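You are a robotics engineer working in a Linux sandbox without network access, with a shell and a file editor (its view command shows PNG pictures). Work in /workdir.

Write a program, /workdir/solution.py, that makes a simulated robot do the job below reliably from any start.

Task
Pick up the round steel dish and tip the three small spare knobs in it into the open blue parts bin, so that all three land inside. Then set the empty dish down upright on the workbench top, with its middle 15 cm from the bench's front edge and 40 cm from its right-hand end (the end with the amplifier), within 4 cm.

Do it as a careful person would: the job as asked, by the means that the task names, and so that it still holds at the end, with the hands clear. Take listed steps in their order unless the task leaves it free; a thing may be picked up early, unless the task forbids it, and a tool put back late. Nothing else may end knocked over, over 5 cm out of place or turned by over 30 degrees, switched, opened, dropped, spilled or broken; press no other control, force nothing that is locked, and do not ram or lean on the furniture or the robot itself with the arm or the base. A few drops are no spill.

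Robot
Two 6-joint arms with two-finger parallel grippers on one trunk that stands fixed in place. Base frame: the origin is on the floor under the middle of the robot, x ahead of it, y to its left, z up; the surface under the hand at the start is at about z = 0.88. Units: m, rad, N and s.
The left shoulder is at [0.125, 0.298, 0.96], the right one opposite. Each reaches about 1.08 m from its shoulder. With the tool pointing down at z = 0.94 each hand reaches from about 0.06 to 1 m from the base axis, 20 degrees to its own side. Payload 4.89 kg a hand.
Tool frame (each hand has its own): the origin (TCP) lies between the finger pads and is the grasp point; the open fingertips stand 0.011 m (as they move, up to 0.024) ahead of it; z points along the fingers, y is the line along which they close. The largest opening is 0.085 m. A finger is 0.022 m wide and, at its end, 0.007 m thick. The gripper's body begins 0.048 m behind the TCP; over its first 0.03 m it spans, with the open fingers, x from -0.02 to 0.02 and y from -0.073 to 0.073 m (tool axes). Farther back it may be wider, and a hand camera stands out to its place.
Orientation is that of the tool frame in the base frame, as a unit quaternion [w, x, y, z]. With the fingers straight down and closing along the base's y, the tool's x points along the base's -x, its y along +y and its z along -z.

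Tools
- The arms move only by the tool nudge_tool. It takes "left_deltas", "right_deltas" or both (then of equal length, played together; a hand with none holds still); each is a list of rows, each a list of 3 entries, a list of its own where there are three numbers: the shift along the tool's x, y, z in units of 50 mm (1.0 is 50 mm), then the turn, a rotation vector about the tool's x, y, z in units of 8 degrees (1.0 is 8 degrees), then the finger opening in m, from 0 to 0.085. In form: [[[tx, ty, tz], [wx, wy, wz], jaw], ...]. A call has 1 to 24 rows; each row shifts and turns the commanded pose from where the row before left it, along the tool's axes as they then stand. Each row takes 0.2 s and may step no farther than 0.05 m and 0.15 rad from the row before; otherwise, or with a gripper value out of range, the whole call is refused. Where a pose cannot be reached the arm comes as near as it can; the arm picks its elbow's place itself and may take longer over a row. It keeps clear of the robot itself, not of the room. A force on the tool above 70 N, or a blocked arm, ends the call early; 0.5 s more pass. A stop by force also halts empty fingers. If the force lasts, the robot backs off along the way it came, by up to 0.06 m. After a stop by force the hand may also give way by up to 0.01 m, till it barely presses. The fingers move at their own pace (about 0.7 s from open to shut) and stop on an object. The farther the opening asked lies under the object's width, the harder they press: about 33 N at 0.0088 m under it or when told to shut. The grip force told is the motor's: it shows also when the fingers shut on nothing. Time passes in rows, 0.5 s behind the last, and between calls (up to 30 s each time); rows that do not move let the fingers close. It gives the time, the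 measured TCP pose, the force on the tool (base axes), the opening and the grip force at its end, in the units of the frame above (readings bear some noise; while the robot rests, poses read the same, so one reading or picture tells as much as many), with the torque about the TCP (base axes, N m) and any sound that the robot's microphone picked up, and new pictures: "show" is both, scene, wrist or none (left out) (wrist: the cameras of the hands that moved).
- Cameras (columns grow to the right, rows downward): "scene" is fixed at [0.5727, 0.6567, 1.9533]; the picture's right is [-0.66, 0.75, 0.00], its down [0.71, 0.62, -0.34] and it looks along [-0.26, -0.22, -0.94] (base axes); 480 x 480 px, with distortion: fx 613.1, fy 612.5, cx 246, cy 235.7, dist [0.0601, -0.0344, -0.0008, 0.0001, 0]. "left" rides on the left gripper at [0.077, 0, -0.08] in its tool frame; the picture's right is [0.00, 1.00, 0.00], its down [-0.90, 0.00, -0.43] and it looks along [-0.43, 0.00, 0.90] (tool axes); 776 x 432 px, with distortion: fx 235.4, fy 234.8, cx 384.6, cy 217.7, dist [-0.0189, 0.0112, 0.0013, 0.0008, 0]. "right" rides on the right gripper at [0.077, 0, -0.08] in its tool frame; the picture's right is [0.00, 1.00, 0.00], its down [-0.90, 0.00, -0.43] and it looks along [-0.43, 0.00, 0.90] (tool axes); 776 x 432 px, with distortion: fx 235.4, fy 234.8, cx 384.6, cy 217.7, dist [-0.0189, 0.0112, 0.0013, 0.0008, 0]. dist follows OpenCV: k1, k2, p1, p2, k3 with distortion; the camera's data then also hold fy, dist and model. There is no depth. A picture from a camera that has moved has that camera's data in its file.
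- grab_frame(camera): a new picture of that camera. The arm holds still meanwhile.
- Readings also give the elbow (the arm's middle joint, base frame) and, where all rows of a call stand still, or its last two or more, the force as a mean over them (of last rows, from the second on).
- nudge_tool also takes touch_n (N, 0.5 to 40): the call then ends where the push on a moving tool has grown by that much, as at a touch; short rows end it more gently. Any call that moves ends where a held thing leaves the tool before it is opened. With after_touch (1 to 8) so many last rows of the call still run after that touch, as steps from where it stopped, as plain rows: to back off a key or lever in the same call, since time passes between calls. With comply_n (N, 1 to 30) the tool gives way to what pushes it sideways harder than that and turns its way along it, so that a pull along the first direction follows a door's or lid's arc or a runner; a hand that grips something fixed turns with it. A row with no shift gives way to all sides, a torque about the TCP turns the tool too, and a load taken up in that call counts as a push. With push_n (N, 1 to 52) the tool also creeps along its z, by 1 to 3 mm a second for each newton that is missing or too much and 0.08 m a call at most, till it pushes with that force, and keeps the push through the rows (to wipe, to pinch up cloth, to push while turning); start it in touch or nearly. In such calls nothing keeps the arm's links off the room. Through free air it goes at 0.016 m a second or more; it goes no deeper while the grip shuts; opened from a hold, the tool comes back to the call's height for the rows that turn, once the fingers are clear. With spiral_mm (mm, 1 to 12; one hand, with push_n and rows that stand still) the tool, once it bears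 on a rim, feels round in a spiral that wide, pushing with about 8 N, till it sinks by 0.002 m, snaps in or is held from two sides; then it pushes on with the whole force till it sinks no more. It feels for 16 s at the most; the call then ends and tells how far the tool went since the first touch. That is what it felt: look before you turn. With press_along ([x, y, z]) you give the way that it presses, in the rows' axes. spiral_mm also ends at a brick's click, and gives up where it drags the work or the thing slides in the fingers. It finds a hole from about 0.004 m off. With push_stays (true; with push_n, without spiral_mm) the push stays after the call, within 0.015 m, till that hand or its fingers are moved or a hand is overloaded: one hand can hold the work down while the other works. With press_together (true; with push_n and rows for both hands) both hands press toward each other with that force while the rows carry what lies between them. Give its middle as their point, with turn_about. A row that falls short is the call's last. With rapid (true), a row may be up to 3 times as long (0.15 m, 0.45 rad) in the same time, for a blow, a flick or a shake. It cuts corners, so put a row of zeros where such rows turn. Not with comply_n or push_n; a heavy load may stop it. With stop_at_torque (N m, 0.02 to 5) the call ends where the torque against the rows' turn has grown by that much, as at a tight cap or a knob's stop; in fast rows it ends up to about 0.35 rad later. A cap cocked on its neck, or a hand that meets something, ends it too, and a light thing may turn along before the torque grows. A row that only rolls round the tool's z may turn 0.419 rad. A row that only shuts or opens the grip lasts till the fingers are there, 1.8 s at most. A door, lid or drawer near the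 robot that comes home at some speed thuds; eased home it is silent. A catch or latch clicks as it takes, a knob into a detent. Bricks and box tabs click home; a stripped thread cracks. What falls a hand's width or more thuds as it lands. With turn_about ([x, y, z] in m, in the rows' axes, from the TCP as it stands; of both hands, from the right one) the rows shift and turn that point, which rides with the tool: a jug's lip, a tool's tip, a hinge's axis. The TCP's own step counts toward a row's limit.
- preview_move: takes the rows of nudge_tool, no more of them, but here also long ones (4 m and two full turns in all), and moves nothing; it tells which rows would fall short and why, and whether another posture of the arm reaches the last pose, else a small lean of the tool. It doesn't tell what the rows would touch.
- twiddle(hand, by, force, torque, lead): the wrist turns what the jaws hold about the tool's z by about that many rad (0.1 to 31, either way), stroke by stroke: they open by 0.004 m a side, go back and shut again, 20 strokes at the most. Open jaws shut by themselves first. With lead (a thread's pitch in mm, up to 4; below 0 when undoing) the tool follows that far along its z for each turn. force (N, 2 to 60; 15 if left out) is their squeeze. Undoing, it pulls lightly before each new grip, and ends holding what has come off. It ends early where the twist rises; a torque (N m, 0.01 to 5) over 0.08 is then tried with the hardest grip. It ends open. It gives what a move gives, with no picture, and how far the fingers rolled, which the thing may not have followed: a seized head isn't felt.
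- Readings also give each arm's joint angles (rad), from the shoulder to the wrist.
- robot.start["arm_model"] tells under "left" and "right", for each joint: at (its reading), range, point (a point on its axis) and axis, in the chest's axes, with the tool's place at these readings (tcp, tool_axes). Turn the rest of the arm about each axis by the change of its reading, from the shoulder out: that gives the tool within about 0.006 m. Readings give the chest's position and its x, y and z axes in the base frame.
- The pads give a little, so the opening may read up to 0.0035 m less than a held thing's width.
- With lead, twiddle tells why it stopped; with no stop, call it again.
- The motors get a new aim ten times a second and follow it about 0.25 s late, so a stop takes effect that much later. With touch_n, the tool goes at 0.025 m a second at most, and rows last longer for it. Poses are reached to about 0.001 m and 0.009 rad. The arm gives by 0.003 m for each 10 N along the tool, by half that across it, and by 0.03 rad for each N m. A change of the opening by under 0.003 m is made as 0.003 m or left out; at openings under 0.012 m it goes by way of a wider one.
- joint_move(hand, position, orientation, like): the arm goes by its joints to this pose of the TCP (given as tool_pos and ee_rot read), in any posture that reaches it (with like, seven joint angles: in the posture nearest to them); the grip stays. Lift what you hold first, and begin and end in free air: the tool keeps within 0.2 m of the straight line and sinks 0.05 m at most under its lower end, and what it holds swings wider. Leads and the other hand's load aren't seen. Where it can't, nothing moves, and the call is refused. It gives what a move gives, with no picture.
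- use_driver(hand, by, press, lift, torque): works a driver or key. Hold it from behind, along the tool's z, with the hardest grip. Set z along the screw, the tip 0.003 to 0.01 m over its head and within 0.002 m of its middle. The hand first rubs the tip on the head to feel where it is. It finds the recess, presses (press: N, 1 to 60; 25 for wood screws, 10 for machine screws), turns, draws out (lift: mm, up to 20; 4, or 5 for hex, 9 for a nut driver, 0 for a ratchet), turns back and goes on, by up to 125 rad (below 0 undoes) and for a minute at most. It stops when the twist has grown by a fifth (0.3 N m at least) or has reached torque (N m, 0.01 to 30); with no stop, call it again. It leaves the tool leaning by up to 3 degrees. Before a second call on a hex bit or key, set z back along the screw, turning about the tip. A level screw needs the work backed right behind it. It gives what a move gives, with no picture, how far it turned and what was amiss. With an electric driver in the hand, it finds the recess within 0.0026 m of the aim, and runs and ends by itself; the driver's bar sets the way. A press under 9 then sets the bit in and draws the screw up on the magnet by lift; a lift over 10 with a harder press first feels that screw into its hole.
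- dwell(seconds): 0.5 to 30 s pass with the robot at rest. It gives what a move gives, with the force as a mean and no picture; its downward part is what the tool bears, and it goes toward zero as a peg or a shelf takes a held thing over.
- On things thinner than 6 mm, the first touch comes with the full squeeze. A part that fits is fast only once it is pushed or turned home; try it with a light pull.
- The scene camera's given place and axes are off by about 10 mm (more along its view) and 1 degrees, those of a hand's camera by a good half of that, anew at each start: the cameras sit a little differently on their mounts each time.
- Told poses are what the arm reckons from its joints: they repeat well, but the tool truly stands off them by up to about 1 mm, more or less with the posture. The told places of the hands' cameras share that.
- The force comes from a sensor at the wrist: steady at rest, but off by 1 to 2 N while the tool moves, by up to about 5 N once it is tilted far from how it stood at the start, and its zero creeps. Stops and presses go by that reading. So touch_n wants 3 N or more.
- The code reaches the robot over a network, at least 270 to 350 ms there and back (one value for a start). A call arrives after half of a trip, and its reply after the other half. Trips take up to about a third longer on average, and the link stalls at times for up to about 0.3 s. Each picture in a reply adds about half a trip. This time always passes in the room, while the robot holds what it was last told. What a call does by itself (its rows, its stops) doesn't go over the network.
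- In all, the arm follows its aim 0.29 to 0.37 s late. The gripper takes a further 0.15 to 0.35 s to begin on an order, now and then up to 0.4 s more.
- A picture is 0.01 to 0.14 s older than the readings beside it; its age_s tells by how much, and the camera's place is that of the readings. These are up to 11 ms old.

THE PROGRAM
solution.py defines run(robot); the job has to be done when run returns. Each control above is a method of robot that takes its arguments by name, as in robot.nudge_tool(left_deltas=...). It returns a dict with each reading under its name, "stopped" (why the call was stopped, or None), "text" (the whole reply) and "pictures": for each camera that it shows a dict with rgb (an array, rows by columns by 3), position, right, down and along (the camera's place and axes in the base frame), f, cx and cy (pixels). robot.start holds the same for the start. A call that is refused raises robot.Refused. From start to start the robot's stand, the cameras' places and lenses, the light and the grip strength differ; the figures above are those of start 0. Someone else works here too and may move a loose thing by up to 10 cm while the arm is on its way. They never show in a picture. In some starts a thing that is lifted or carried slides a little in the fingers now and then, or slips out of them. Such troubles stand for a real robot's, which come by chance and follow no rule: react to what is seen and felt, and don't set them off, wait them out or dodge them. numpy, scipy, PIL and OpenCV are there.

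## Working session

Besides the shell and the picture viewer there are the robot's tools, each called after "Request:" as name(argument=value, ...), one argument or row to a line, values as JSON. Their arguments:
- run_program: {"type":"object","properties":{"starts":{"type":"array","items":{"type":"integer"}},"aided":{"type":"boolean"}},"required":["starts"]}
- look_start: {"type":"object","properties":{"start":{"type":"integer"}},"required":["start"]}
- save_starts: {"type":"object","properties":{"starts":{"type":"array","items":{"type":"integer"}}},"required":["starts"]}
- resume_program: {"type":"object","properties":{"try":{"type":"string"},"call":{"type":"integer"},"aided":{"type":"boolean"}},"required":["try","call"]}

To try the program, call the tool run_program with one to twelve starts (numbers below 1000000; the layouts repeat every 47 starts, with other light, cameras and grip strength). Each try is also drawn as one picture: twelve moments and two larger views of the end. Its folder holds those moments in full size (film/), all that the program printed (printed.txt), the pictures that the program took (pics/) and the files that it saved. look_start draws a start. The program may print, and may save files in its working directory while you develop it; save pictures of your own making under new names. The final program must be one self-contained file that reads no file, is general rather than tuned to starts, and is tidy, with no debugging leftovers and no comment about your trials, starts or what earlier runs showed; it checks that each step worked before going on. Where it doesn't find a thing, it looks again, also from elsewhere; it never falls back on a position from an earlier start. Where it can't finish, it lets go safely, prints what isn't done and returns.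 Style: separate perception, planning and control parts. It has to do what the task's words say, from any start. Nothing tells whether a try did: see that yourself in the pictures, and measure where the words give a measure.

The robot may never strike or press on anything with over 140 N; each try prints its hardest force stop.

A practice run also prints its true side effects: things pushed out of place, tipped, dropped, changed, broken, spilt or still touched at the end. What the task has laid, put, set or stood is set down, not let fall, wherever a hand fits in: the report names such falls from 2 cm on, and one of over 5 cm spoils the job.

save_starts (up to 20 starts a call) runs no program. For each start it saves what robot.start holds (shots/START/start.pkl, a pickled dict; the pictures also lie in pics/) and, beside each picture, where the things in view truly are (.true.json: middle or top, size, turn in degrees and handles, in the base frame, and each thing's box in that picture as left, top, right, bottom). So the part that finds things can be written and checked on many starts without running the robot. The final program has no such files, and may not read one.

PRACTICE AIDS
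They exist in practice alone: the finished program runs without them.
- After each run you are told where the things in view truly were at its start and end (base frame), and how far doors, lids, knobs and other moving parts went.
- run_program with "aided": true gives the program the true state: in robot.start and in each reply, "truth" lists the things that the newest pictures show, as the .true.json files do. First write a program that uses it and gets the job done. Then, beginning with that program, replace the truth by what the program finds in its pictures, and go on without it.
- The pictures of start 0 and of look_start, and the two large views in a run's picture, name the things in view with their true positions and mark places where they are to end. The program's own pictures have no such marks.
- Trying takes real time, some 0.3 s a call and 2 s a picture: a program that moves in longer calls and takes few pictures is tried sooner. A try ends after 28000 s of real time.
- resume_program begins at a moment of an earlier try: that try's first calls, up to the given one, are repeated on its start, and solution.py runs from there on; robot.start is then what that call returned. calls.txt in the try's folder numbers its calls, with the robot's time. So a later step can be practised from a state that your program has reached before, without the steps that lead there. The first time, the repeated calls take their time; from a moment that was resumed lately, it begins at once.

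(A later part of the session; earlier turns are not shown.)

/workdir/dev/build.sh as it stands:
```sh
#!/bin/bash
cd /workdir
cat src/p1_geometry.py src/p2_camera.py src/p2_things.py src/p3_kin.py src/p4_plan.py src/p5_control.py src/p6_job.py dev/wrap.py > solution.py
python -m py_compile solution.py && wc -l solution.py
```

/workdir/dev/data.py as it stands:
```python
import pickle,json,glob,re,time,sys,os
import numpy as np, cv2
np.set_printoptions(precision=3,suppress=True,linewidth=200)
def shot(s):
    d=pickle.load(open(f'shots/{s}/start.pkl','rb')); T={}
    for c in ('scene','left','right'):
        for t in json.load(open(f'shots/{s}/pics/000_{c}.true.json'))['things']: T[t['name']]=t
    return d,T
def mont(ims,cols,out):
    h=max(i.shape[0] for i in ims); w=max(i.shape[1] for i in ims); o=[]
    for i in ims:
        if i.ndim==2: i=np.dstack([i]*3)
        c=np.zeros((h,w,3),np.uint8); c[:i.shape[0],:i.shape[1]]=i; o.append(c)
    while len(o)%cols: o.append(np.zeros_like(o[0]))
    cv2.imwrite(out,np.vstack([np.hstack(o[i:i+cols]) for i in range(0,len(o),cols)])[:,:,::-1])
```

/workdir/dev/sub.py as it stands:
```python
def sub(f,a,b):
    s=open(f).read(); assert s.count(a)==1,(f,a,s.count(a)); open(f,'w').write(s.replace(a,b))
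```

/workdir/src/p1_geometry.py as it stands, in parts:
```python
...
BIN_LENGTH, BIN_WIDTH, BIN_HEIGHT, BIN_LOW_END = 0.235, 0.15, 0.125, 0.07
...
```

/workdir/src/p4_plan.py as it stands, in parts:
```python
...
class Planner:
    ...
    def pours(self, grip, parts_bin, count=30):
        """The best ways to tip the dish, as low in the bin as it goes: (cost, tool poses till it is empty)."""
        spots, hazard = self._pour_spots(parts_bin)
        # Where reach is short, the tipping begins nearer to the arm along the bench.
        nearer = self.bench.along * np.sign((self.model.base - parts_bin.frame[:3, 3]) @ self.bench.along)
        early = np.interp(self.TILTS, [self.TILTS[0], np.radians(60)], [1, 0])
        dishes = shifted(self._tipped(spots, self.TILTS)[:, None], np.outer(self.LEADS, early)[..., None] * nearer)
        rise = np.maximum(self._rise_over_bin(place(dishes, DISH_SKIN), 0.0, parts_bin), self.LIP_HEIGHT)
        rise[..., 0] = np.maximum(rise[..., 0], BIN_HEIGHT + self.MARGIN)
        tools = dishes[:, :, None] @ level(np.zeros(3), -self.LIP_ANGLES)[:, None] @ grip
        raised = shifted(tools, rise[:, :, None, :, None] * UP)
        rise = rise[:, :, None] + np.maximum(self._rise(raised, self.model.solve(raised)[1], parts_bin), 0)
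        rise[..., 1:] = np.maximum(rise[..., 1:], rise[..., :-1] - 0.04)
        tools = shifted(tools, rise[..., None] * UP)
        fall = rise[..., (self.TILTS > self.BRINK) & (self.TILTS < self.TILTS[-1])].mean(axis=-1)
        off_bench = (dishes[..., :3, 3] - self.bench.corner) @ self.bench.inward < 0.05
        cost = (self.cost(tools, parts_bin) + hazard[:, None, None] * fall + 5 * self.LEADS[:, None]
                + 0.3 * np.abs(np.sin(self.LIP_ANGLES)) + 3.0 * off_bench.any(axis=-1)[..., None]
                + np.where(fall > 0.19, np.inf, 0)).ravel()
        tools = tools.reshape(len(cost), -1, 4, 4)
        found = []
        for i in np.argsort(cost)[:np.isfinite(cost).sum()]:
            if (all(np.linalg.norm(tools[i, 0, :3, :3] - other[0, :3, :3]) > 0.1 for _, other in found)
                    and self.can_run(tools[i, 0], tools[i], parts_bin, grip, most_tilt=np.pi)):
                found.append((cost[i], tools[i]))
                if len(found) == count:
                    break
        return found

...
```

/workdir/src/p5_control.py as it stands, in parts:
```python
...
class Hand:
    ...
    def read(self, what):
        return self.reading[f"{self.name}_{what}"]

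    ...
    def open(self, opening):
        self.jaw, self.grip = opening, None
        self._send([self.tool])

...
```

```bash
cd /workdir; cat src/p6_job.py; cat dev/tp.py
```

```text
class Job:
    """The steps of the task, each checked before the next, and what is known so far."""

    ATTEMPTS = 16
    MOST_SLIDE, REGRIPS = 0.01, 2
    PARKING = np.array([0.40, 0.45, 1.30])
    LOOKOUTS = [((0.40, 0.45, 1.32), 0.0), ((0.60, 0.22, 1.32), 0.0), ((0.45, 0.60, 1.32), 0.6)]

    def __init__(self, robot):
        self.robot = robot
        self.hands = {name: Hand(robot, name) for name in ("left", "right")}
        self.hand = self.planner = self.bench = self.goal = self.bin = self.pours = None
        self.dish, self.dish_seen, self.knobs = None, False, []
        self.lumps = []  # places where something was in the way of the dish's foot
        self.side = self.knobs_wanted = None
        self.regrips = 0
        self.emptied = self.placed = self.counted = self.spill_feared = False

    @property
    def dish_place(self):
        return self.dish[:3, 3]

    @property
    def dish_leans(self):
        return self.dish[2, 2] < np.cos(np.radians(6))

    # Looking

    def scene(self):
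        return View(self.robot.grab_frame(camera="scene")["pictures"]["scene"])

    def views_of_room(self):
        """The first pictures, then new ones from other places high up: (hand cameras', scene camera's)."""
        pictures = self.robot.start["pictures"]
        yield [hand.look(pictures[name]) for name, hand in self.hands.items()], View(pictures["scene"])
        for position, yaw in self.LOOKOUTS:
            for hand in self.hands.values():
                lookout = pointing_down(np.multiply(position, [1, hand.outward, 1]), yaw * hand.outward)
                if hand.can_reach([lookout]):
                    hand.go(lookout)
            yield [hand.look() for hand in self.hands.values()], self.scene()

    def survey(self):
        """Finds the dish, the bin and the bench's corner, picks the working arm and parks the other."""
        dish = parts_bin = bench = None
        for close, wide in self.views_of_room():
            dish = best_of([dish, *map(find_dish, close)], 0.55) or find_dish(wide)
            parts_bin = best_of([parts_bin, *map(find_bin, close)], 0.9) or find_bin(wide)
            if dish:
                bench = best_of([bench, *(find_bench(view, dish[1]) for view in close)])
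            if dish and parts_bin and bench:
                break
        else:
            raise Trouble("the dish, the bin and the bench's corner aren't all found")
        self.dish, self.dish_seen, self.bin, self.bench = dish[1], True, parts_bin[1], bench[1]
        self.goal = self.bench.spot(GOAL_FROM_RIGHT_END, GOAL_FROM_FRONT)
        self.hand, idle = sorted(self.hands.values(), key=lambda hand: -hand.outward * self.bin.frame[1, 3])
        self.planner = Planner(ArmModel(self.robot.start, self.hand.name), self.bench)
        idle.go(pointing_down(self.PARKING * [1, idle.outward, 1]))

    def look(self):
        """A picture from the working hand. A held dish is measured in it, and masked."""
        view = self.hand.look()
        if self.hand.holding:
            found = find_held_dish(view, self.hand.tool, self.side)
            if found is None:
                raise Trouble("the dish isn't seen in the fingers")
            self.hand.grip = np.linalg.inv(found[1]) @ self.hand.tool
            self.knobs = find_knobs_in_dish(view, found[1])
            view.hide(place(found[1], 1.05 * DISH_SKIN))
        return view

    def views_of(self, points):
        """Pictures of a place from above, each from another spot."""
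        tools = self.planner.viewpoints(self.hand.tool, points.mean(axis=0),
                                        lambda poses: self.hand.in_sight(points, poses), self.bin, self.hand.grip)
        for tool in itertools.islice(tools, 3):
            way = self.planner.route(self.hand.tool, tool, self.bin, self.hand.grip)
            if way is not None and self.hand.can_reach(way):
                self.hand.go(*way)
                yield self.look()

    def views_of_bin(self):
        return self.views_of(place(self.bin.frame, 1.1 * BinOutline.FACES.reshape(-1, 3)))

    def locate_bin(self):
        """Measures the bin and its contents from above; tells whether it stands where it was thought to."""
        before = self.bin
        for _ in range(3):
            for view in self.views_of_bin():
                last, found = self.bin, find_bin(view, self.bin)
                rough = found or find_bin(self.scene(), self.bin)
                if rough is not None:
                    self.bin, self.pours = rough[1], None
                    if found and found[0] > 0.85:
                        self.bin.contents = find_knobs_in_bin(view, self.bin.frame)
                        DEBUG(f"bin {found[0]:.2f} lead {self.bin.lead:.0f}", bin=self.bin)
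                        return distance(before.frame, self.bin.frame) < 0.01
                    if distance(last.frame, self.bin.frame) > 0.04:
                        break
        raise Trouble("the bin isn't found")

    def locate_dish(self):
        """Finds the standing dish anew, beginning where it was last."""
        for _ in range(2):
            for view in self.views_of(self.dish_place + ring(0.15, 0, 16)):
                if self.note_dish(view):
                    return
                found = find_dish(self.scene())
                if found is not None and distance(found[1], self.dish) > 0.05:
                    self.dish = found[1]
                    break
        raise Trouble("the dish isn't found on the bench")

    def note_dish(self, view):
        found = find_dish(view)
        self.dish_seen = found is not None
        if self.dish_seen:
            self.dish, self.knobs = found[1], find_knobs_in_dish(view, found[1])
            DEBUG(f"dish {found[0]:.2f} knobs {len(self.knobs)} lean {np.degrees(np.arccos(min(self.dish[2, 2], 1))):.0f}", dish=self.dish_place)
        return self.dish_seen

    def strays_in(self, view):
        view.hide(place(self.dish, 1.05 * DISH_SKIN))
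        view.hide(place(self.bin.frame, 1.06 * BinOutline.FACES.reshape(-1, 3)))
        return find_strays(view, self.bench)

    def locate_strays(self):
        """The knobs that lie on the bench: round the dish, round the bin, or toward the right-hand end."""
        self.hand.jaw = OPEN_JAW
        for middle in (self.dish_place, self.bin.frame[:3, 3], self.bench.spot(0.25, GOAL_FROM_FRONT)):
            for view in itertools.islice(self.views_of(middle + ring(0.25, 0, 16)), 2):
                strays = self.strays_in(view)
                DEBUG(f"strays {np.round(strays, 3).tolist()}")
                if strays:
                    return strays
        return []

    def dish_at_goal(self):
        return np.linalg.norm((self.dish_place - self.goal)[:2]) < GOAL_TOLERANCE / 3 and not self.dish_leans

    def all_knobs_in_bin(self):
        self.hand.jaw = OPEN_JAW
        for view in self.views_of_bin():
            found = find_bin(view, self.bin)
            DEBUG(f"count {found and len(find_knobs_in_bin(view, found[1].frame))} of {self.knobs_wanted}", knobs=1)
            if found is not None and len(find_knobs_in_bin(view, found[1].frame)) >= self.knobs_wanted:
                return True
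        return False

    def check_hold(self):
        """Asks for a new grip where the dish has slid out so far that tipping it is unsafe."""
        slide = distance(self.hand.grip, pinch(self.side))
        if slide > self.MOST_SLIDE and not self.emptied and self.regrips < self.REGRIPS:
            self.regrips += 1
            raise Hindered(f"the dish has slid {1000 * slide:.0f} mm in the fingers")

    # Handling

    def first_reachable(self, options, waypoints, what):
        for option in itertools.islice(options, 12):
            if self.hand.can_reach(waypoints(option)):
                return option
        raise Trouble(f"no way is found to {what}")

    def reach_over_dish(self, obstacles):
        """Brings the open fingers in line with the dish's wall; gives the pinching pose."""
        bin_sure = False
        for _ in range(6):
            if not self.dish_seen:
                self.locate_dish()
            if self.pours is None and not self.emptied:
                self.pours = {side: self.planner.pours(pinch(side), self.bin) for side in (1, -1)}
            options = self.planner.takings(self.hand.tool, self.dish, [*self.knobs, *obstacles], self.bin,
                                           None if self.emptied else self.pours)
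            approach, self.side, tool = self.first_reachable(options, lambda o: [*o[0], o[2]], "the dish")
            self.hand.jaw = PINCH_JAW
            self.hand.go(*approach)
            view, expected = self.look(), self.dish
            self.note_dish(view)
            if not bin_sure and bin_has_moved(view, self.bin.frame, 0.12, 0.03):
                bin_sure = self.locate_bin()
            elif self.dish_seen and distance(self.dish, expected) < 0.015 and angle_between(self.dish, expected) < 0.1:
                tool = self.dish @ np.linalg.inv(expected) @ tool
                if crowding(tool @ np.linalg.inv(pinch(self.side)), self.knobs) < 2:
                    return tool
        raise Trouble("the fingers can't be brought to the dish")

    def pick_up(self):
        obstacles = []
        for _ in range(4):
            tool = self.reach_over_dish(obstacles)
            self.hand.go(backed_off(tool, 0.04), step=0.025)
            if self.hand.feel(tool, 5):
                obstacles.append(tool[:3, 3] + 0.015 * unit(self.dish_place - tool[:3, 3]))
            elif self.hand.shut():
                self.hand.grip, self.placed = pinch(self.side), False
                self.hand.go(shifted(tool, HOVER * UP), step=0.01)
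                self.look()
                DEBUG("held", grip=self.hand.grip)
                return self.check_hold()
            self.let_go()
        raise Trouble("the dish can't be gripped")

    def let_go(self, opening=PINCH_JAW):
        self.hand.open(opening)
        self.hand.go(backed_off(self.hand.tool, STANDOFF), step=0.03)

    def reach_over_bin(self):
        """Carries the dish to where the tipping begins; gives the tool's poses through the tipping."""
        bin_sure = False
        for _ in range(4):
            grip = self.hand.grip
            options = self.planner.pour_from(self.hand.tool, grip, self.bin, self.planner.pours(grip, self.bin))
            approach, tipping = self.first_reachable(options, lambda o: [*o[0], *o[1]], "tip the dish")
            self.hand.go(*approach, step=0.035)
            view = self.look()
            tipping = tipping @ np.linalg.inv(grip) @ self.hand.grip
            DEBUG("stage", grip=self.hand.grip, pour=(tipping, self.hand.grip, self.bin))
            self.check_hold()
            if not bin_sure and bin_has_moved(view, self.bin.frame, 0.03, 0.014):
                bin_sure = self.locate_bin()
            elif (self.planner.can_run(self.hand.tool, tipping, self.bin, self.hand.grip, most_tilt=np.pi)
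                  and self.hand.can_reach(tipping)):
                return tipping
        raise Trouble("the dish can't be brought over the bin")

    def tip_out(self):
        """Tips the dish in the bin, slowly where the knobs leave it; once more if one is seen to stay."""
        brink = np.searchsorted(Planner.TILTS, Planner.BRINK) + 1
        for _ in range(2):
            tipping = self.reach_over_bin()
            self.hand.follow(through(self.hand.tool, tipping[:brink], step=0.015, angle=0.09))
            self.hand.follow(through(self.hand.tool, tipping[brink:], step=0.01, angle=0.04))
            self.emptied = True
            self.hand.follow(through(self.hand.tool, tipping[-2::-1], step=0.02, angle=0.11))
            self.look()
            DEBUG(f"poured, knobs {len(self.knobs)}", grip=self.hand.grip, knobs=1)
            if not self.knobs:
                return

    def set_down(self, spot):
        """Stands the held dish on a spot, lowering it by feel, lets go and looks where it stands."""
        grip = self.hand.grip
        options = self.planner.placings(self.hand.tool, grip, spot, self.bin)
        approach, standing = self.first_reachable(options, lambda o: [*o[0], o[1]], "stand the dish")
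        self.hand.go(*approach, step=0.035)
        self.look()
        DEBUG("hover", grip=self.hand.grip)
        standing = standing @ np.linalg.inv(grip) @ self.hand.grip
        self.hand.go(shifted(standing, 0.025 * UP))
        touched = self.hand.feel(shifted(standing, -0.025 * UP), 4)
        self.look()
        DEBUG("down %.4f" % ((self.hand.tool @ np.linalg.inv(self.hand.grip))[2, 3] - RIM_Z), grip=self.hand.grip)
        if not touched:
            raise Trouble("the dish doesn't meet the bench top")
        if (self.hand.tool @ np.linalg.inv(self.hand.grip))[2, 3] > RIM_Z + 0.008:
            self.lumps.append(spot)
            self.spill_feared = True
            raise Hindered("something lies under the dish")
        self.dish, self.dish_seen = resting(spot[None, :2])[0], False
        self.let_go()
        if not self.note_dish(self.look()):
            self.locate_dish()

    def stand_aside(self, *lumps):
        self.lumps += lumps
        if not self.hand.holding:
            self.pick_up()
        self.set_down(self.planner.free_spot(self.dish_place, self.lumps, self.bin))

    def take_stray(self, strays):
        """Takes one of the knobs off the bench, or stands the dish aside where it is in the way."""
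        for stray in strays:
            others = [(self.dish_place, DISH_RADIUS), *((other, KNOB_RADIUS) for other in strays if other is not stray)]
            options = self.planner.knob_grips(self.hand.tool, np.append(stray[:2], BENCH_Z), others, self.bin)
            option = next((o for o in itertools.islice(options, 6) if self.hand.can_reach([*o[0], o[1]])), None)
            if option is not None:
                break
        else:
            return self.stand_aside(*strays)
        approach, tool = option
        self.hand.jaw = KNOB_JAW
        self.hand.go(*approach)
        error = min((seen - stray for seen in self.strays_in(self.look())), key=np.linalg.norm, default=UP)
        DEBUG(f"stray seen off by {(error * 1000).round()}")
        if np.linalg.norm(error) < 0.02:
            tool = shifted(tool, error)
            self.hand.go(backed_off(tool, 0.04), step=0.025)
            if self.hand.feel(tool, 5) or not self.hand.shut():
                self.hand.open(KNOB_JAW)
            self.hand.go(backed_off(tool, STANDOFF), step=0.02)
            DEBUG(f"took {self.hand.read('opening')}")

    def lay_in_dish(self):
        """Lowers the knob that is in the fingers onto a free part of the dish's floor and lets go."""
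        spots = place(self.dish, np.vstack([-DISH_DEPTH * UP, ring(0.022, -DISH_DEPTH, 8)]))
        spot = max(spots, key=lambda s: min((np.linalg.norm(s - knob) for knob in self.knobs), default=0))
        options = self.planner.knob_grips(self.hand.tool, spot, [], self.bin)
        approach, tool = self.first_reachable(options, lambda o: [*o[0], o[1]], "lay a knob in the dish")
        self.hand.go(*approach, backed_off(tool, 0.04), step=0.03)
        self.hand.feel(backed_off(tool, -0.01), 4)
        self.emptied = False
        self.let_go(self.hand.read("opening") + 0.008)
        self.note_dish(self.look())

    def gather(self):
        """Lays knobs that have jumped out onto the bench back in the dish."""
        for _ in range(3 * KNOB_COUNT):
            if self.hand.gripping:
                self.lay_in_dish()
            if not self.dish_seen:
                self.locate_dish()
            if len(self.knobs) == KNOB_COUNT:
                break
            strays = self.locate_strays()
            if self.dish_leans:
                self.stand_aside(self.dish_place, *strays)
            elif strays:
                self.take_stray(strays)
            else:
                break
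        self.spill_feared = False

    def back_out(self, trouble):
        """Gets clear after a step that didn't work, so that it can be tried anew."""
        if isinstance(trouble, Hindered):
            return self.stand_aside()
        if isinstance(trouble, Dropped):
            self.dish, self.dish_seen = resting(trouble.frame[None, :2, 3])[0], False
            self.spill_feared |= not self.emptied
            self.hand.open(OPEN_JAW)
        higher = at_height(self.hand.tool, min(self.hand.tool[2, 3] + 0.04, max(self.hand.tool[2, 3], TRAVEL_Z)))
        if self.hand.can_reach([higher]):
            self.hand.go(higher)
        self.look()

    def advance(self):
        """Does the steps that are still to do; tells whether there is nothing more to try."""
        if self.knobs_wanted is None:
            self.locate_bin()
            self.knobs_wanted = len(self.bin.contents) + KNOB_COUNT
        if self.spill_feared and not self.hand.holding:
            self.gather()
        if not self.placed or not self.emptied:
            if not self.hand.holding:
                self.pick_up()
            if not self.emptied:
                self.tip_out()
            self.set_down(self.goal)
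            self.placed = self.dish_at_goal()
        if self.placed:
            self.counted = self.all_knobs_in_bin()
            if not self.counted:
                self.emptied, self.spill_feared = not self.knobs, True
                self.gather()
        return self.placed and self.emptied

    def carry_out(self):
        self.survey()
        trouble = None
        for _ in range(self.ATTEMPTS):
            try:
                if trouble is not None:
                    self.back_out(trouble)
                    trouble = None
                if self.advance():
                    return
            except Trouble as caught:
                print(f"Trouble: {caught}.")
                trouble = caught

    def let_go_safely(self):
        """Stands what is still held on the bench: near where it came from, at the goal, or right below."""
        for spot in (self.planner.free_spot(self.dish_place, self.lumps, self.bin), self.goal):
            with contextlib.suppress(Trouble):
                if self.hand.holding:
                    self.set_down(spot)
        with contextlib.suppress(Trouble):
            if self.hand.gripping and self.hand.feel(at_height(self.hand.tool, BENCH_Z), 6):
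                self.let_go(KNOB_JAW)


def run(robot):
    job = Job(robot)
    try:
        job.carry_out()
    except Trouble as trouble:
        print(f"Trouble: {trouble}.")
    if job.hand is not None:
        job.let_go_safely()
    if not job.counted:
        print("Not done: the three knobs are not all seen in the bin.")
    if not job.placed:
        print("Not done: the empty dish is not seen standing at its place on the bench.")
    if job.counted and job.placed:
        print("Done: the three knobs are in the bin and the empty dish stands at its place.")
exec(open('dev/load.py').read())
import sys
rng=np.random.default_rng(int(sys.argv[2]) if len(sys.argv)>2 else 0)
N=int(sys.argv[1])
def setup(s):
    d,T=shot(s); F=truebin(T); b=Bin(F,1000); b.contents=list(place(F,np.array([[-0.03,0,0.014],[0.05,0,0.014]])))
    w=T['workbench top']; a=np.radians(w['yaw']+90); c=np.array(w.get('centre',w.get('top')))
    dish=np.array([*T['steel parts dish']['centre'][:2],RIM_Z])
    v,_=start_view(s,'right'); f=find_bench(v,level(dish,0.0))
    if f is None: v,_=start_view(s,'left'); f=find_bench(v,level(dish,0.0))
    knobs=[np.array(T[n+' spare knob']['centre']) for n in('white','black','cream')]
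    return d,b,f[1],dish,knobs
def describe(pour,G,b):
    D=np.linalg.inv(b.frame)@pour@np.linalg.inv(G); n=D[-1,:3,2]; ld=-unit(UP-n*n[2]); l=np.linalg.inv(D[-1,:3,:3])@ld
    lips=D[:,:3,3]+0.074*D[:,:3,:3]@l
    return 'lip %s lead %.0f h %s psi %.0f phi %.0f'%((lips[7,:2]*1000).round(),np.linalg.norm(lips[0,:2]-lips[7,:2])*1000,(lips[:,2]*1000).round().astype(int),np.degrees(np.arctan2(n[1],n[0])),np.degrees(np.arctan2(l[1],l[0])))
for s in (0,3,1,2,4):
    d,b0,bench,dish0,knobs0=setup(s); P=Planner(ArmModel(d,'left'),bench)
    for k in range(N):
        b,dish,knobs=b0,dish0,knobs0; note=''
        if k:
            while True:
                sh=rng.uniform(0.04,0.1)*heading(rng.uniform(0,7))
                if k%2: 
                    b=Bin(shifted(b0.frame,sh),1000); b.contents=[c+sh for c in b0.contents]
                else: dish=dish0+sh; knobs=[c+sh for c in knobs0]
                l=place(np.linalg.inv(b.frame),dish[None])[0]
                if np.hypot(max(abs(l[0])-0.1175,0),max(abs(l[1])-0.075,0))>0.08 and bench.measure(dish)[1]>0.08 and bench.measure(b.frame[:3,3])[1]>0.08: break
            note=('bin ' if k%2 else 'dish ')+str((np.array([sh@bench.along,sh@bench.inward])*100).round())
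        t0=time.time(); pours={side:P.pours(pinch(side),b) for side in(1,-1)}; t1=time.time()
        o=next(P.takings(toolof(d,"left"),level(dish,0.0),knobs,b,pours),None); t2=time.time()
        if o is None: print(s,note,'NO TAKING',[len(v) for v in pours.values()]); continue
        ap,side,tool=o; G=pinch(side); up=shifted(tool,HOVER*UP)
        ap2,pour=next(P.pour_from(up,G,b,pours[side]))
        pl=next(P.placings(pour[0],G,bench.spot(0.4,0.15),b),None)
        Df=np.linalg.inv(b.frame)@tool@np.linalg.inv(G)
        print(s,note,'side',side,'pinch %.0f'%np.degrees(np.arctan2(Df[1,0],Df[0,0])),len(ap2),'turn %.0f'%np.degrees(P.effort(up,pour[0])*2),describe(pour,G,b),'place',pl and (len(pl[0]),round(np.degrees(P.effort(pour[0],pl[1])*2))),'%.1f %.1f %.1f'%(t1-t0,t2-t1,time.time()-t2))
```

```bash
cd /workdir; cp -r src src_v4; bash dev/build.sh; cat dev/load.py; (time python dev/tp.py 6 5) > /tmp/before.txt 2>&1; cat /tmp/before.txt | cut -c1-200
```

```text
1425 solution.py
exec(open('dev/data.py').read())
for _f in sorted(glob.glob('src/p[1-4]*.py')): exec(compile(open(_f).read(),_f,'exec'))
def toolof(d,h):
    w,x,y,z=d[h+'_ee_rot']; return pose(Rotation.from_quat([x,y,z,w]).as_matrix(),d[h+'_tool_pos'])
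_ME={}
def mount(s,h):
    if (s,h) not in _ME:
        d,T=shot(s); _ME[s,h]=find_mount_error(View(d['pictures'][h]),toolof(d,h),0.085)
    return _ME[s,h]
def start_view(s,h):
    d,T=shot(s)
    if h=='scene': v=View(d['pictures'][h])
    else: v=View(d['pictures'][h],mount(s,h)); v.hide_gripper(toolof(d,h),0.085)
    v.rgb=d['pictures'][h]['rgb']; return v,T
def snap_view(f,opening):
    s=int(re.search(r'start(\d+)',f)[1]); d=pickle.load(open(f,'rb')); h,p=list(d['pictures'].items())[0]
    v=View(p,mount(s,h) if h!='scene' else (0,0,0)); v.rgb=p['rgb']
    if d.get('tool') is not None: v.hide_gripper(d['tool'],opening)
    return v,d
def run_view(f,held=False):
    d=pickle.load(open(f,'rb')); h,p=list(d['pictures'].items())[0]; key=(os.path.dirname(f),h)
    if h!='scene' and key not in _ME:
        st=pickle.load(open(os.path.dirname(f)+'/start.pkl','rb')); _ME[key]=find_mount_error(View(st['pictures'][h]),toolof(st,h),0.085)
    v=View(p,_ME[key] if h!='scene' else (0,0,0)); v.rgb=p['rgb']
    if h!='scene':
        d['tool']=toolof(d['reading'],h); d['opening']=min(d['reading'][h+'_opening'],0.085); v.hide_gripper(d['tool'],d['opening'])
    return v,d
def truebin(T):
    b=T['knob bin']; return level(np.array([*b['centre'][:2],0.88]),np.radians(b['yaw']+90))
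DEBUG=lambda *a,**k:None
0  side 1 pinch 50 2 turn 53 lip [-40. -15.] lead 37 h [141 101  85  80  75  69  56  47  45  64] psi -75 phi -150 place (3, 53) 1.6 0.0 0.0
0 bin [-5.  7.] side 1 pinch -80 2 turn 25 lip [-20.  15.] lead 37 h [141 101  85  80  75  69  56  40  40  47] psi 105 phi 180 place (3, 45) 1.7 0.0 0.0
0 dish [ 2. -4.] side 1 pinch 40 2 turn 52 lip [-40. -15.] lead 37 h [141 101  85  80  75  69  56  47  45  64] psi -75 phi -150 place (3, 53) 1.6 0.0 0.0
0 bin [2. 6.] side 1 pinch -70 2 turn 29 lip [-20.  15.] lead 37 h [141 101  85  80  75  69  56  40  40  47] psi 105 phi 180 place (3, 51) 1.7 0.0 0.0
0 dish [3. 3.] side 1 pinch 70 2 turn 44 lip [-20. -15.] lead 37 h [141 101  85  80  75  69  56  40  45  67] psi -105 phi 150 place (3, 47) 1.7 0.0 0.0
0 bin [ 8. -1.] side -1 pinch -80 2 turn 44 lip [-20.  15.] lead 37 h [141 101  85  80  75  69  56  40  45  54] psi 75 phi 150 place (3, 67) 1.6 0.1 0.0
3  side -1 pinch -80 2 turn 37 lip [-20.  15.] lead 37 h [141 101  85  80  75  69  56  40  45  54] psi 75 phi 150 place (3, 60) 1.6 0.0 0.0
3 bin [3. 6.] side -1 pinch -100 2 turn 32 lip [-20.  15.] lead 37 h [141 101  85  80  75  69  56  40  45  54] psi 105 phi -150 place (3, 52) 1.6 0.1 0.0
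3 dish [-3.  9.] side 1 pinch 60 2 turn 45 lip [-20. -15.] lead 37 h [141 101  85  80  75  69  56  40  45  55] psi -105 phi 150 place (3, 51) 1.5 0.0 0.0
3 bin [-2. -6.] side -1 pinch -70 2 turn 42 lip [-20.  20.] lead 37 h [141 101  68  58  47  40  40  40  43  52] psi 90 phi 150 place (3, 65) 1.6 0.1 0.0
3 dish [3. 7.] side -1 pinch 180 2 turn 51 lip [-20.  15.] lead 37 h [141 101  85  80  75  69  56  40  45  54] psi 75 phi 150 place (3, 60) 1.7 0.0 0.0
3 bin [ 7. -2.] side -1 pinch -80 2 turn 43 lip [-20.  15.] lead 37 h [141 101  85  80  75  69  56  40  45  54] psi 75 phi 150 place (3, 66) 1.6 0.1 0.0
1  side -1 pinch -175 2 turn 42 lip [-20.  20.] lead 62 h [141 101  68  58  47  40  40  40  43  52] psi 90 phi -150 place (3, 36) 1.7 0.0 0.0
1 bin [9. 3.] side -1 pinch -175 2 turn 23 lip [-40.  20.] lead 37 h [141 101  68  58  53  52  51  58  66  70] psi 90 phi -120 place (3, 38) 1.7 0.0 0.0
1 dish [4. 7.] side -1 pinch 165 2 turn 66 lip [-20.  20.] lead 62 h [141 101  68  58  47  40  40  40  43  52] psi 90 phi -150 place (3, 36) 1.7 0.0 0.0
1 bin [4. 4.] side -1 pinch -175 2 turn 21 lip [-40.  20.] lead 37 h [141 101  68  58  53  52  51  58  66  79] psi 90 phi -120 place (3, 35) 1.7 0.0 0.0
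1 dish [-4. -5.] side -1 pinch -175 2 turn 39 lip [-20.  20.] lead 62 h [141 101  68  58  47  40  40  40  43  52] psi 90 phi -150 place (3, 36) 1.8 0.0 0.0
1 bin [ 0. -5.] side -1 pinch -175 2 turn 37 lip [-20.  20.] lead 37 h [141 101  68  58  47  40  40  40  43  52] psi 90 phi -150 place (3, 40) 1.8 0.0 0.0
2  side -1 pinch -175 2 turn 38 lip [-20.  20.] lead 37 h [141 101  68  58  47  40  40  40  43  52] psi 90 phi -150 place (3, 40) 1.8 0.0 0.0
2 bin [ 1. -9.] side -1 pinch -175 2 turn 72 lip [-20.  10.] lead 37 h [141 101  93  88  86  82  80  40  40  44] psi 105 phi 180 place (3, 47) 1.9 0.0 0.0
2 dish [-3.  4.] side -1 pinch -175 2 turn 35 lip [-20.  20.] lead 37 h [141 101  68  58  47  40  40  40  43  52] psi 90 phi -150 place (3, 40) 1.8 0.0 0.0
2 bin [1. 7.] side -1 pinch -175 2 turn 46 lip [-20.  20.] lead 106 h [141 101  79  58  47  40  40  40  43  52] psi 90 phi -150 place (3, 31) 1.7 0.0 0.0
2 dish [ 1. -5.] side -1 pinch -175 2 turn 40 lip [-20.  20.] lead 37 h [141 101  68  58  47  40  40  40  43  52] psi 90 phi -150 place (3, 40) 1.6 0.0 0.0
2 bin [ 5. -5.] side -1 pinch -175 2 turn 33 lip [-20.  20.] lead 37 h [141 101  68  58  47  40  40  40  43  52] psi 90 phi -150 place (3, 45) 1.7 0.0 0.0
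4  side -1 pinch -175 2 turn 37 lip [-20.  20.] lead 37 h [141 101  68  58  47  40  40  40  43  52] psi 90 phi -150 place (3, 40) 1.6 0.0 0.0
4 bin [4. 2.] side -1 pinch -175 2 turn 36 lip [-20.  20.] lead 37 h [141 101  68  58  47  40  40  40  43  52] psi 90 phi -150 place (3, 41) 1.7 0.0 0.0
4 dish [2. 4.] side -1 pinch -175 2 turn 38 lip [-20.  20.] lead 37 h [141 101  68  58  47  40  40  40  43  52] psi 90 phi -150 place (3, 40) 1.7 0.0 0.0
4 bin [6. 2.] side -1 pinch -175 2 turn 35 lip [-30.  20.] lead 37 h [141 101  68  58  47  40  40  40  43  52] psi 90 phi -150 place (3, 42) 1.6 0.0 0.0
4 dish [ 5. -6.] side -1 pinch -175 2 turn 42 lip [-20.  20.] lead 37 h [141 101  68  58  47  40  40  40  43  52] psi 90 phi -150 place (3, 40) 1.7 0.0 0.0
4 bin [-5.  3.] side -1 pinch -175 2 turn 40 lip [-20.  20.] lead 37 h [141 101  68  58  47  40  40  40  43  52] psi 90 phi -150 place (3, 36) 1.7 0.0 0.0

real	0m55.242s
user	0m50.364s
sys	0m4.752s
```

```bash
cd /workdir; python - <<'E'
exec(open('dev/sub.py').read())
sub('src/p4_plan.py', "np.maximum(rise[..., 0], BIN_HEIGHT + self.MARGIN)", "np.maximum(rise[..., 0], BIN_HEIGHT + 2 * self.MARGIN)")
E
grep -n "2 \* self.MARGIN" src/p4_plan.py; python dev/tp.py 6 5 > /tmp/after.txt 2>&1; cut -c1-200 /tmp/after.txt
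```

```text
215:        rise[..., 0] = np.maximum(rise[..., 0], BIN_HEIGHT + 2 * self.MARGIN)
0  side 1 pinch 50 2 turn 56 lip [-40. -15.] lead 37 h [157 117  85  80  75  69  56  47  45  64] psi -75 phi -150 place (3, 53) 1.6 0.0 0.0
0 bin [-5.  7.] side 1 pinch -80 2 turn 23 lip [-20.  15.] lead 37 h [157 117  85  80  75  69  56  40  40  47] psi 105 phi 180 place (3, 45) 1.6 0.0 0.0
0 dish [ 2. -4.] side 1 pinch 40 2 turn 54 lip [-40. -15.] lead 37 h [157 117  85  80  75  69  56  47  45  64] psi -75 phi -150 place (3, 53) 1.5 0.0 0.0
0 bin [2. 6.] side 1 pinch -70 2 turn 29 lip [-20.  15.] lead 37 h [157 117  85  80  75  69  56  40  40  47] psi 105 phi 180 place (3, 51) 1.6 0.0 0.0
0 dish [3. 3.] side 1 pinch 70 2 turn 44 lip [-20. -15.] lead 37 h [157 117  85  80  75  69  56  40  45  67] psi -105 phi 150 place (3, 47) 1.5 0.0 0.0
0 bin [ 8. -1.] side -1 pinch -80 2 turn 44 lip [-20.  15.] lead 37 h [157 117  85  80  75  69  56  40  45  54] psi 75 phi 150 place (3, 67) 1.5 0.1 0.0
3  side -1 pinch -80 2 turn 37 lip [-20.  15.] lead 37 h [157 117  85  80  75  69  56  40  45  54] psi 75 phi 150 place (3, 60) 1.5 0.0 0.0
3 bin [3. 6.] side -1 pinch -100 2 turn 30 lip [-20.  15.] lead 37 h [157 117  85  80  75  69  56  40  45  54] psi 105 phi -150 place (3, 52) 1.5 0.1 0.0
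3 dish [-3.  9.] side 1 pinch 60 2 turn 45 lip [-20. -15.] lead 37 h [157 117  85  80  75  69  56  40  45  55] psi -105 phi 150 place (3, 51) 1.5 0.0 0.0
3 bin [-2. -6.] side -1 pinch -70 2 turn 42 lip [-20.  20.] lead 37 h [157 117  68  58  47  40  40  40  43  52] psi 90 phi 150 place (3, 65) 1.5 0.1 0.0
3 dish [3. 7.] side -1 pinch 180 2 turn 51 lip [-20.  15.] lead 37 h [157 117  85  80  75  69  56  40  45  54] psi 75 phi 150 place (3, 60) 1.6 0.0 0.0
3 bin [ 7. -2.] side -1 pinch -80 1 turn 43 lip [-20.  15.] lead 37 h [157 117  85  80  75  69  56  40  45  54] psi 75 phi 150 place (3, 66) 1.5 0.1 0.0
1  side -1 pinch -175 1 turn 44 lip [-20.  20.] lead 106 h [157 117  79  58  47  40  40  40  43  52] psi 90 phi -150 place (3, 31) 1.5 0.0 0.0
1 bin [9. 3.] side -1 pinch -175 1 turn 21 lip [-40.  20.] lead 62 h [157 117  80  61  53  52  51  58  66  70] psi 90 phi -120 place (3, 34) 1.5 0.0 0.0
1 dish [4. 7.] side -1 pinch 165 2 turn 69 lip [-20.  20.] lead 106 h [157 117  79  58  47  40  40  40  43  52] psi 90 phi -150 place (3, 31) 1.6 0.0 0.0
1 bin [4. 4.] side -1 pinch -175 2 turn 21 lip [-40.  20.] lead 37 h [157 117  68  58  53  52  51  58  66  79] psi 90 phi -120 place (3, 35) 1.6 0.0 0.0
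1 dish [-4. -5.] side -1 pinch -175 1 turn 42 lip [-20.  20.] lead 106 h [157 117  79  58  47  40  40  40  43  52] psi 90 phi -150 place (3, 31) 1.6 0.0 0.0
1 bin [ 0. -5.] side -1 pinch -175 2 turn 37 lip [-20.  20.] lead 37 h [157 117  68  58  47  40  40  40  43  52] psi 90 phi -150 place (3, 40) 1.5 0.0 0.0
2  side -1 pinch -175 2 turn 38 lip [-20.  20.] lead 37 h [157 117  68  58  47  40  40  40  43  52] psi 90 phi -150 place (3, 40) 1.5 0.0 0.0
2 bin [ 1. -9.] side -1 pinch -175 2 turn 72 lip [-20.  10.] lead 37 h [157 117  93  88  86  82  80  40  40  44] psi 105 phi 180 place (3, 47) 1.5 0.0 0.0
2 dish [-3.  4.] side -1 pinch -175 2 turn 35 lip [-20.  20.] lead 37 h [157 117  68  58  47  40  40  40  43  52] psi 90 phi -150 place (3, 40) 1.5 0.0 0.0
2 bin [1. 7.] side -1 pinch -175 2 turn 20 lip [-40.  20.] lead 37 h [157 117  68  58  53  52  51  58  66  90] psi 90 phi -120 place (3, 34) 1.6 0.0 0.0
2 dish [ 1. -5.] side -1 pinch -175 2 turn 40 lip [-20.  20.] lead 37 h [157 117  68  58  47  40  40  40  43  52] psi 90 phi -150 place (3, 40) 1.5 0.0 0.0
2 bin [ 5. -5.] side -1 pinch -175 2 turn 33 lip [-20.  20.] lead 37 h [157 117  68  58  47  40  40  40  43  52] psi 90 phi -150 place (3, 45) 1.5 0.0 0.0
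4  side -1 pinch -175 2 turn 37 lip [-20.  20.] lead 37 h [157 117  68  58  47  40  40  40  43  52] psi 90 phi -150 place (3, 40) 1.5 0.0 0.0
4 bin [4. 2.] side -1 pinch -175 2 turn 36 lip [-20.  20.] lead 37 h [157 117  68  58  47  40  40  40  43  52] psi 90 phi -150 place (3, 41) 1.5 0.0 0.0
4 dish [2. 4.] side -1 pinch -175 2 turn 38 lip [-20.  20.] lead 37 h [157 117  68  58  47  40  40  40  43  52] psi 90 phi -150 place (3, 40) 1.6 0.0 0.0
4 bin [6. 2.] side -1 pinch -175 2 turn 37 lip [-20.  20.] lead 62 h [157 117  68  58  47  40  40  40  43  52] psi 90 phi -150 place (3, 40) 1.6 0.0 0.0
4 dish [ 5. -6.] side -1 pinch -175 2 turn 42 lip [-20.  20.] lead 37 h [157 117  68  58  47  40  40  40  43  52] psi 90 phi -150 place (3, 40) 1.6 0.0 0.0
4 bin [-5.  3.] side -1 pinch -175 2 turn 40 lip [-20.  20.] lead 37 h [157 117  68  58  47  40  40  40  43  52] psi 90 phi -150 place (3, 36) 1.6 0.0 0.0
```

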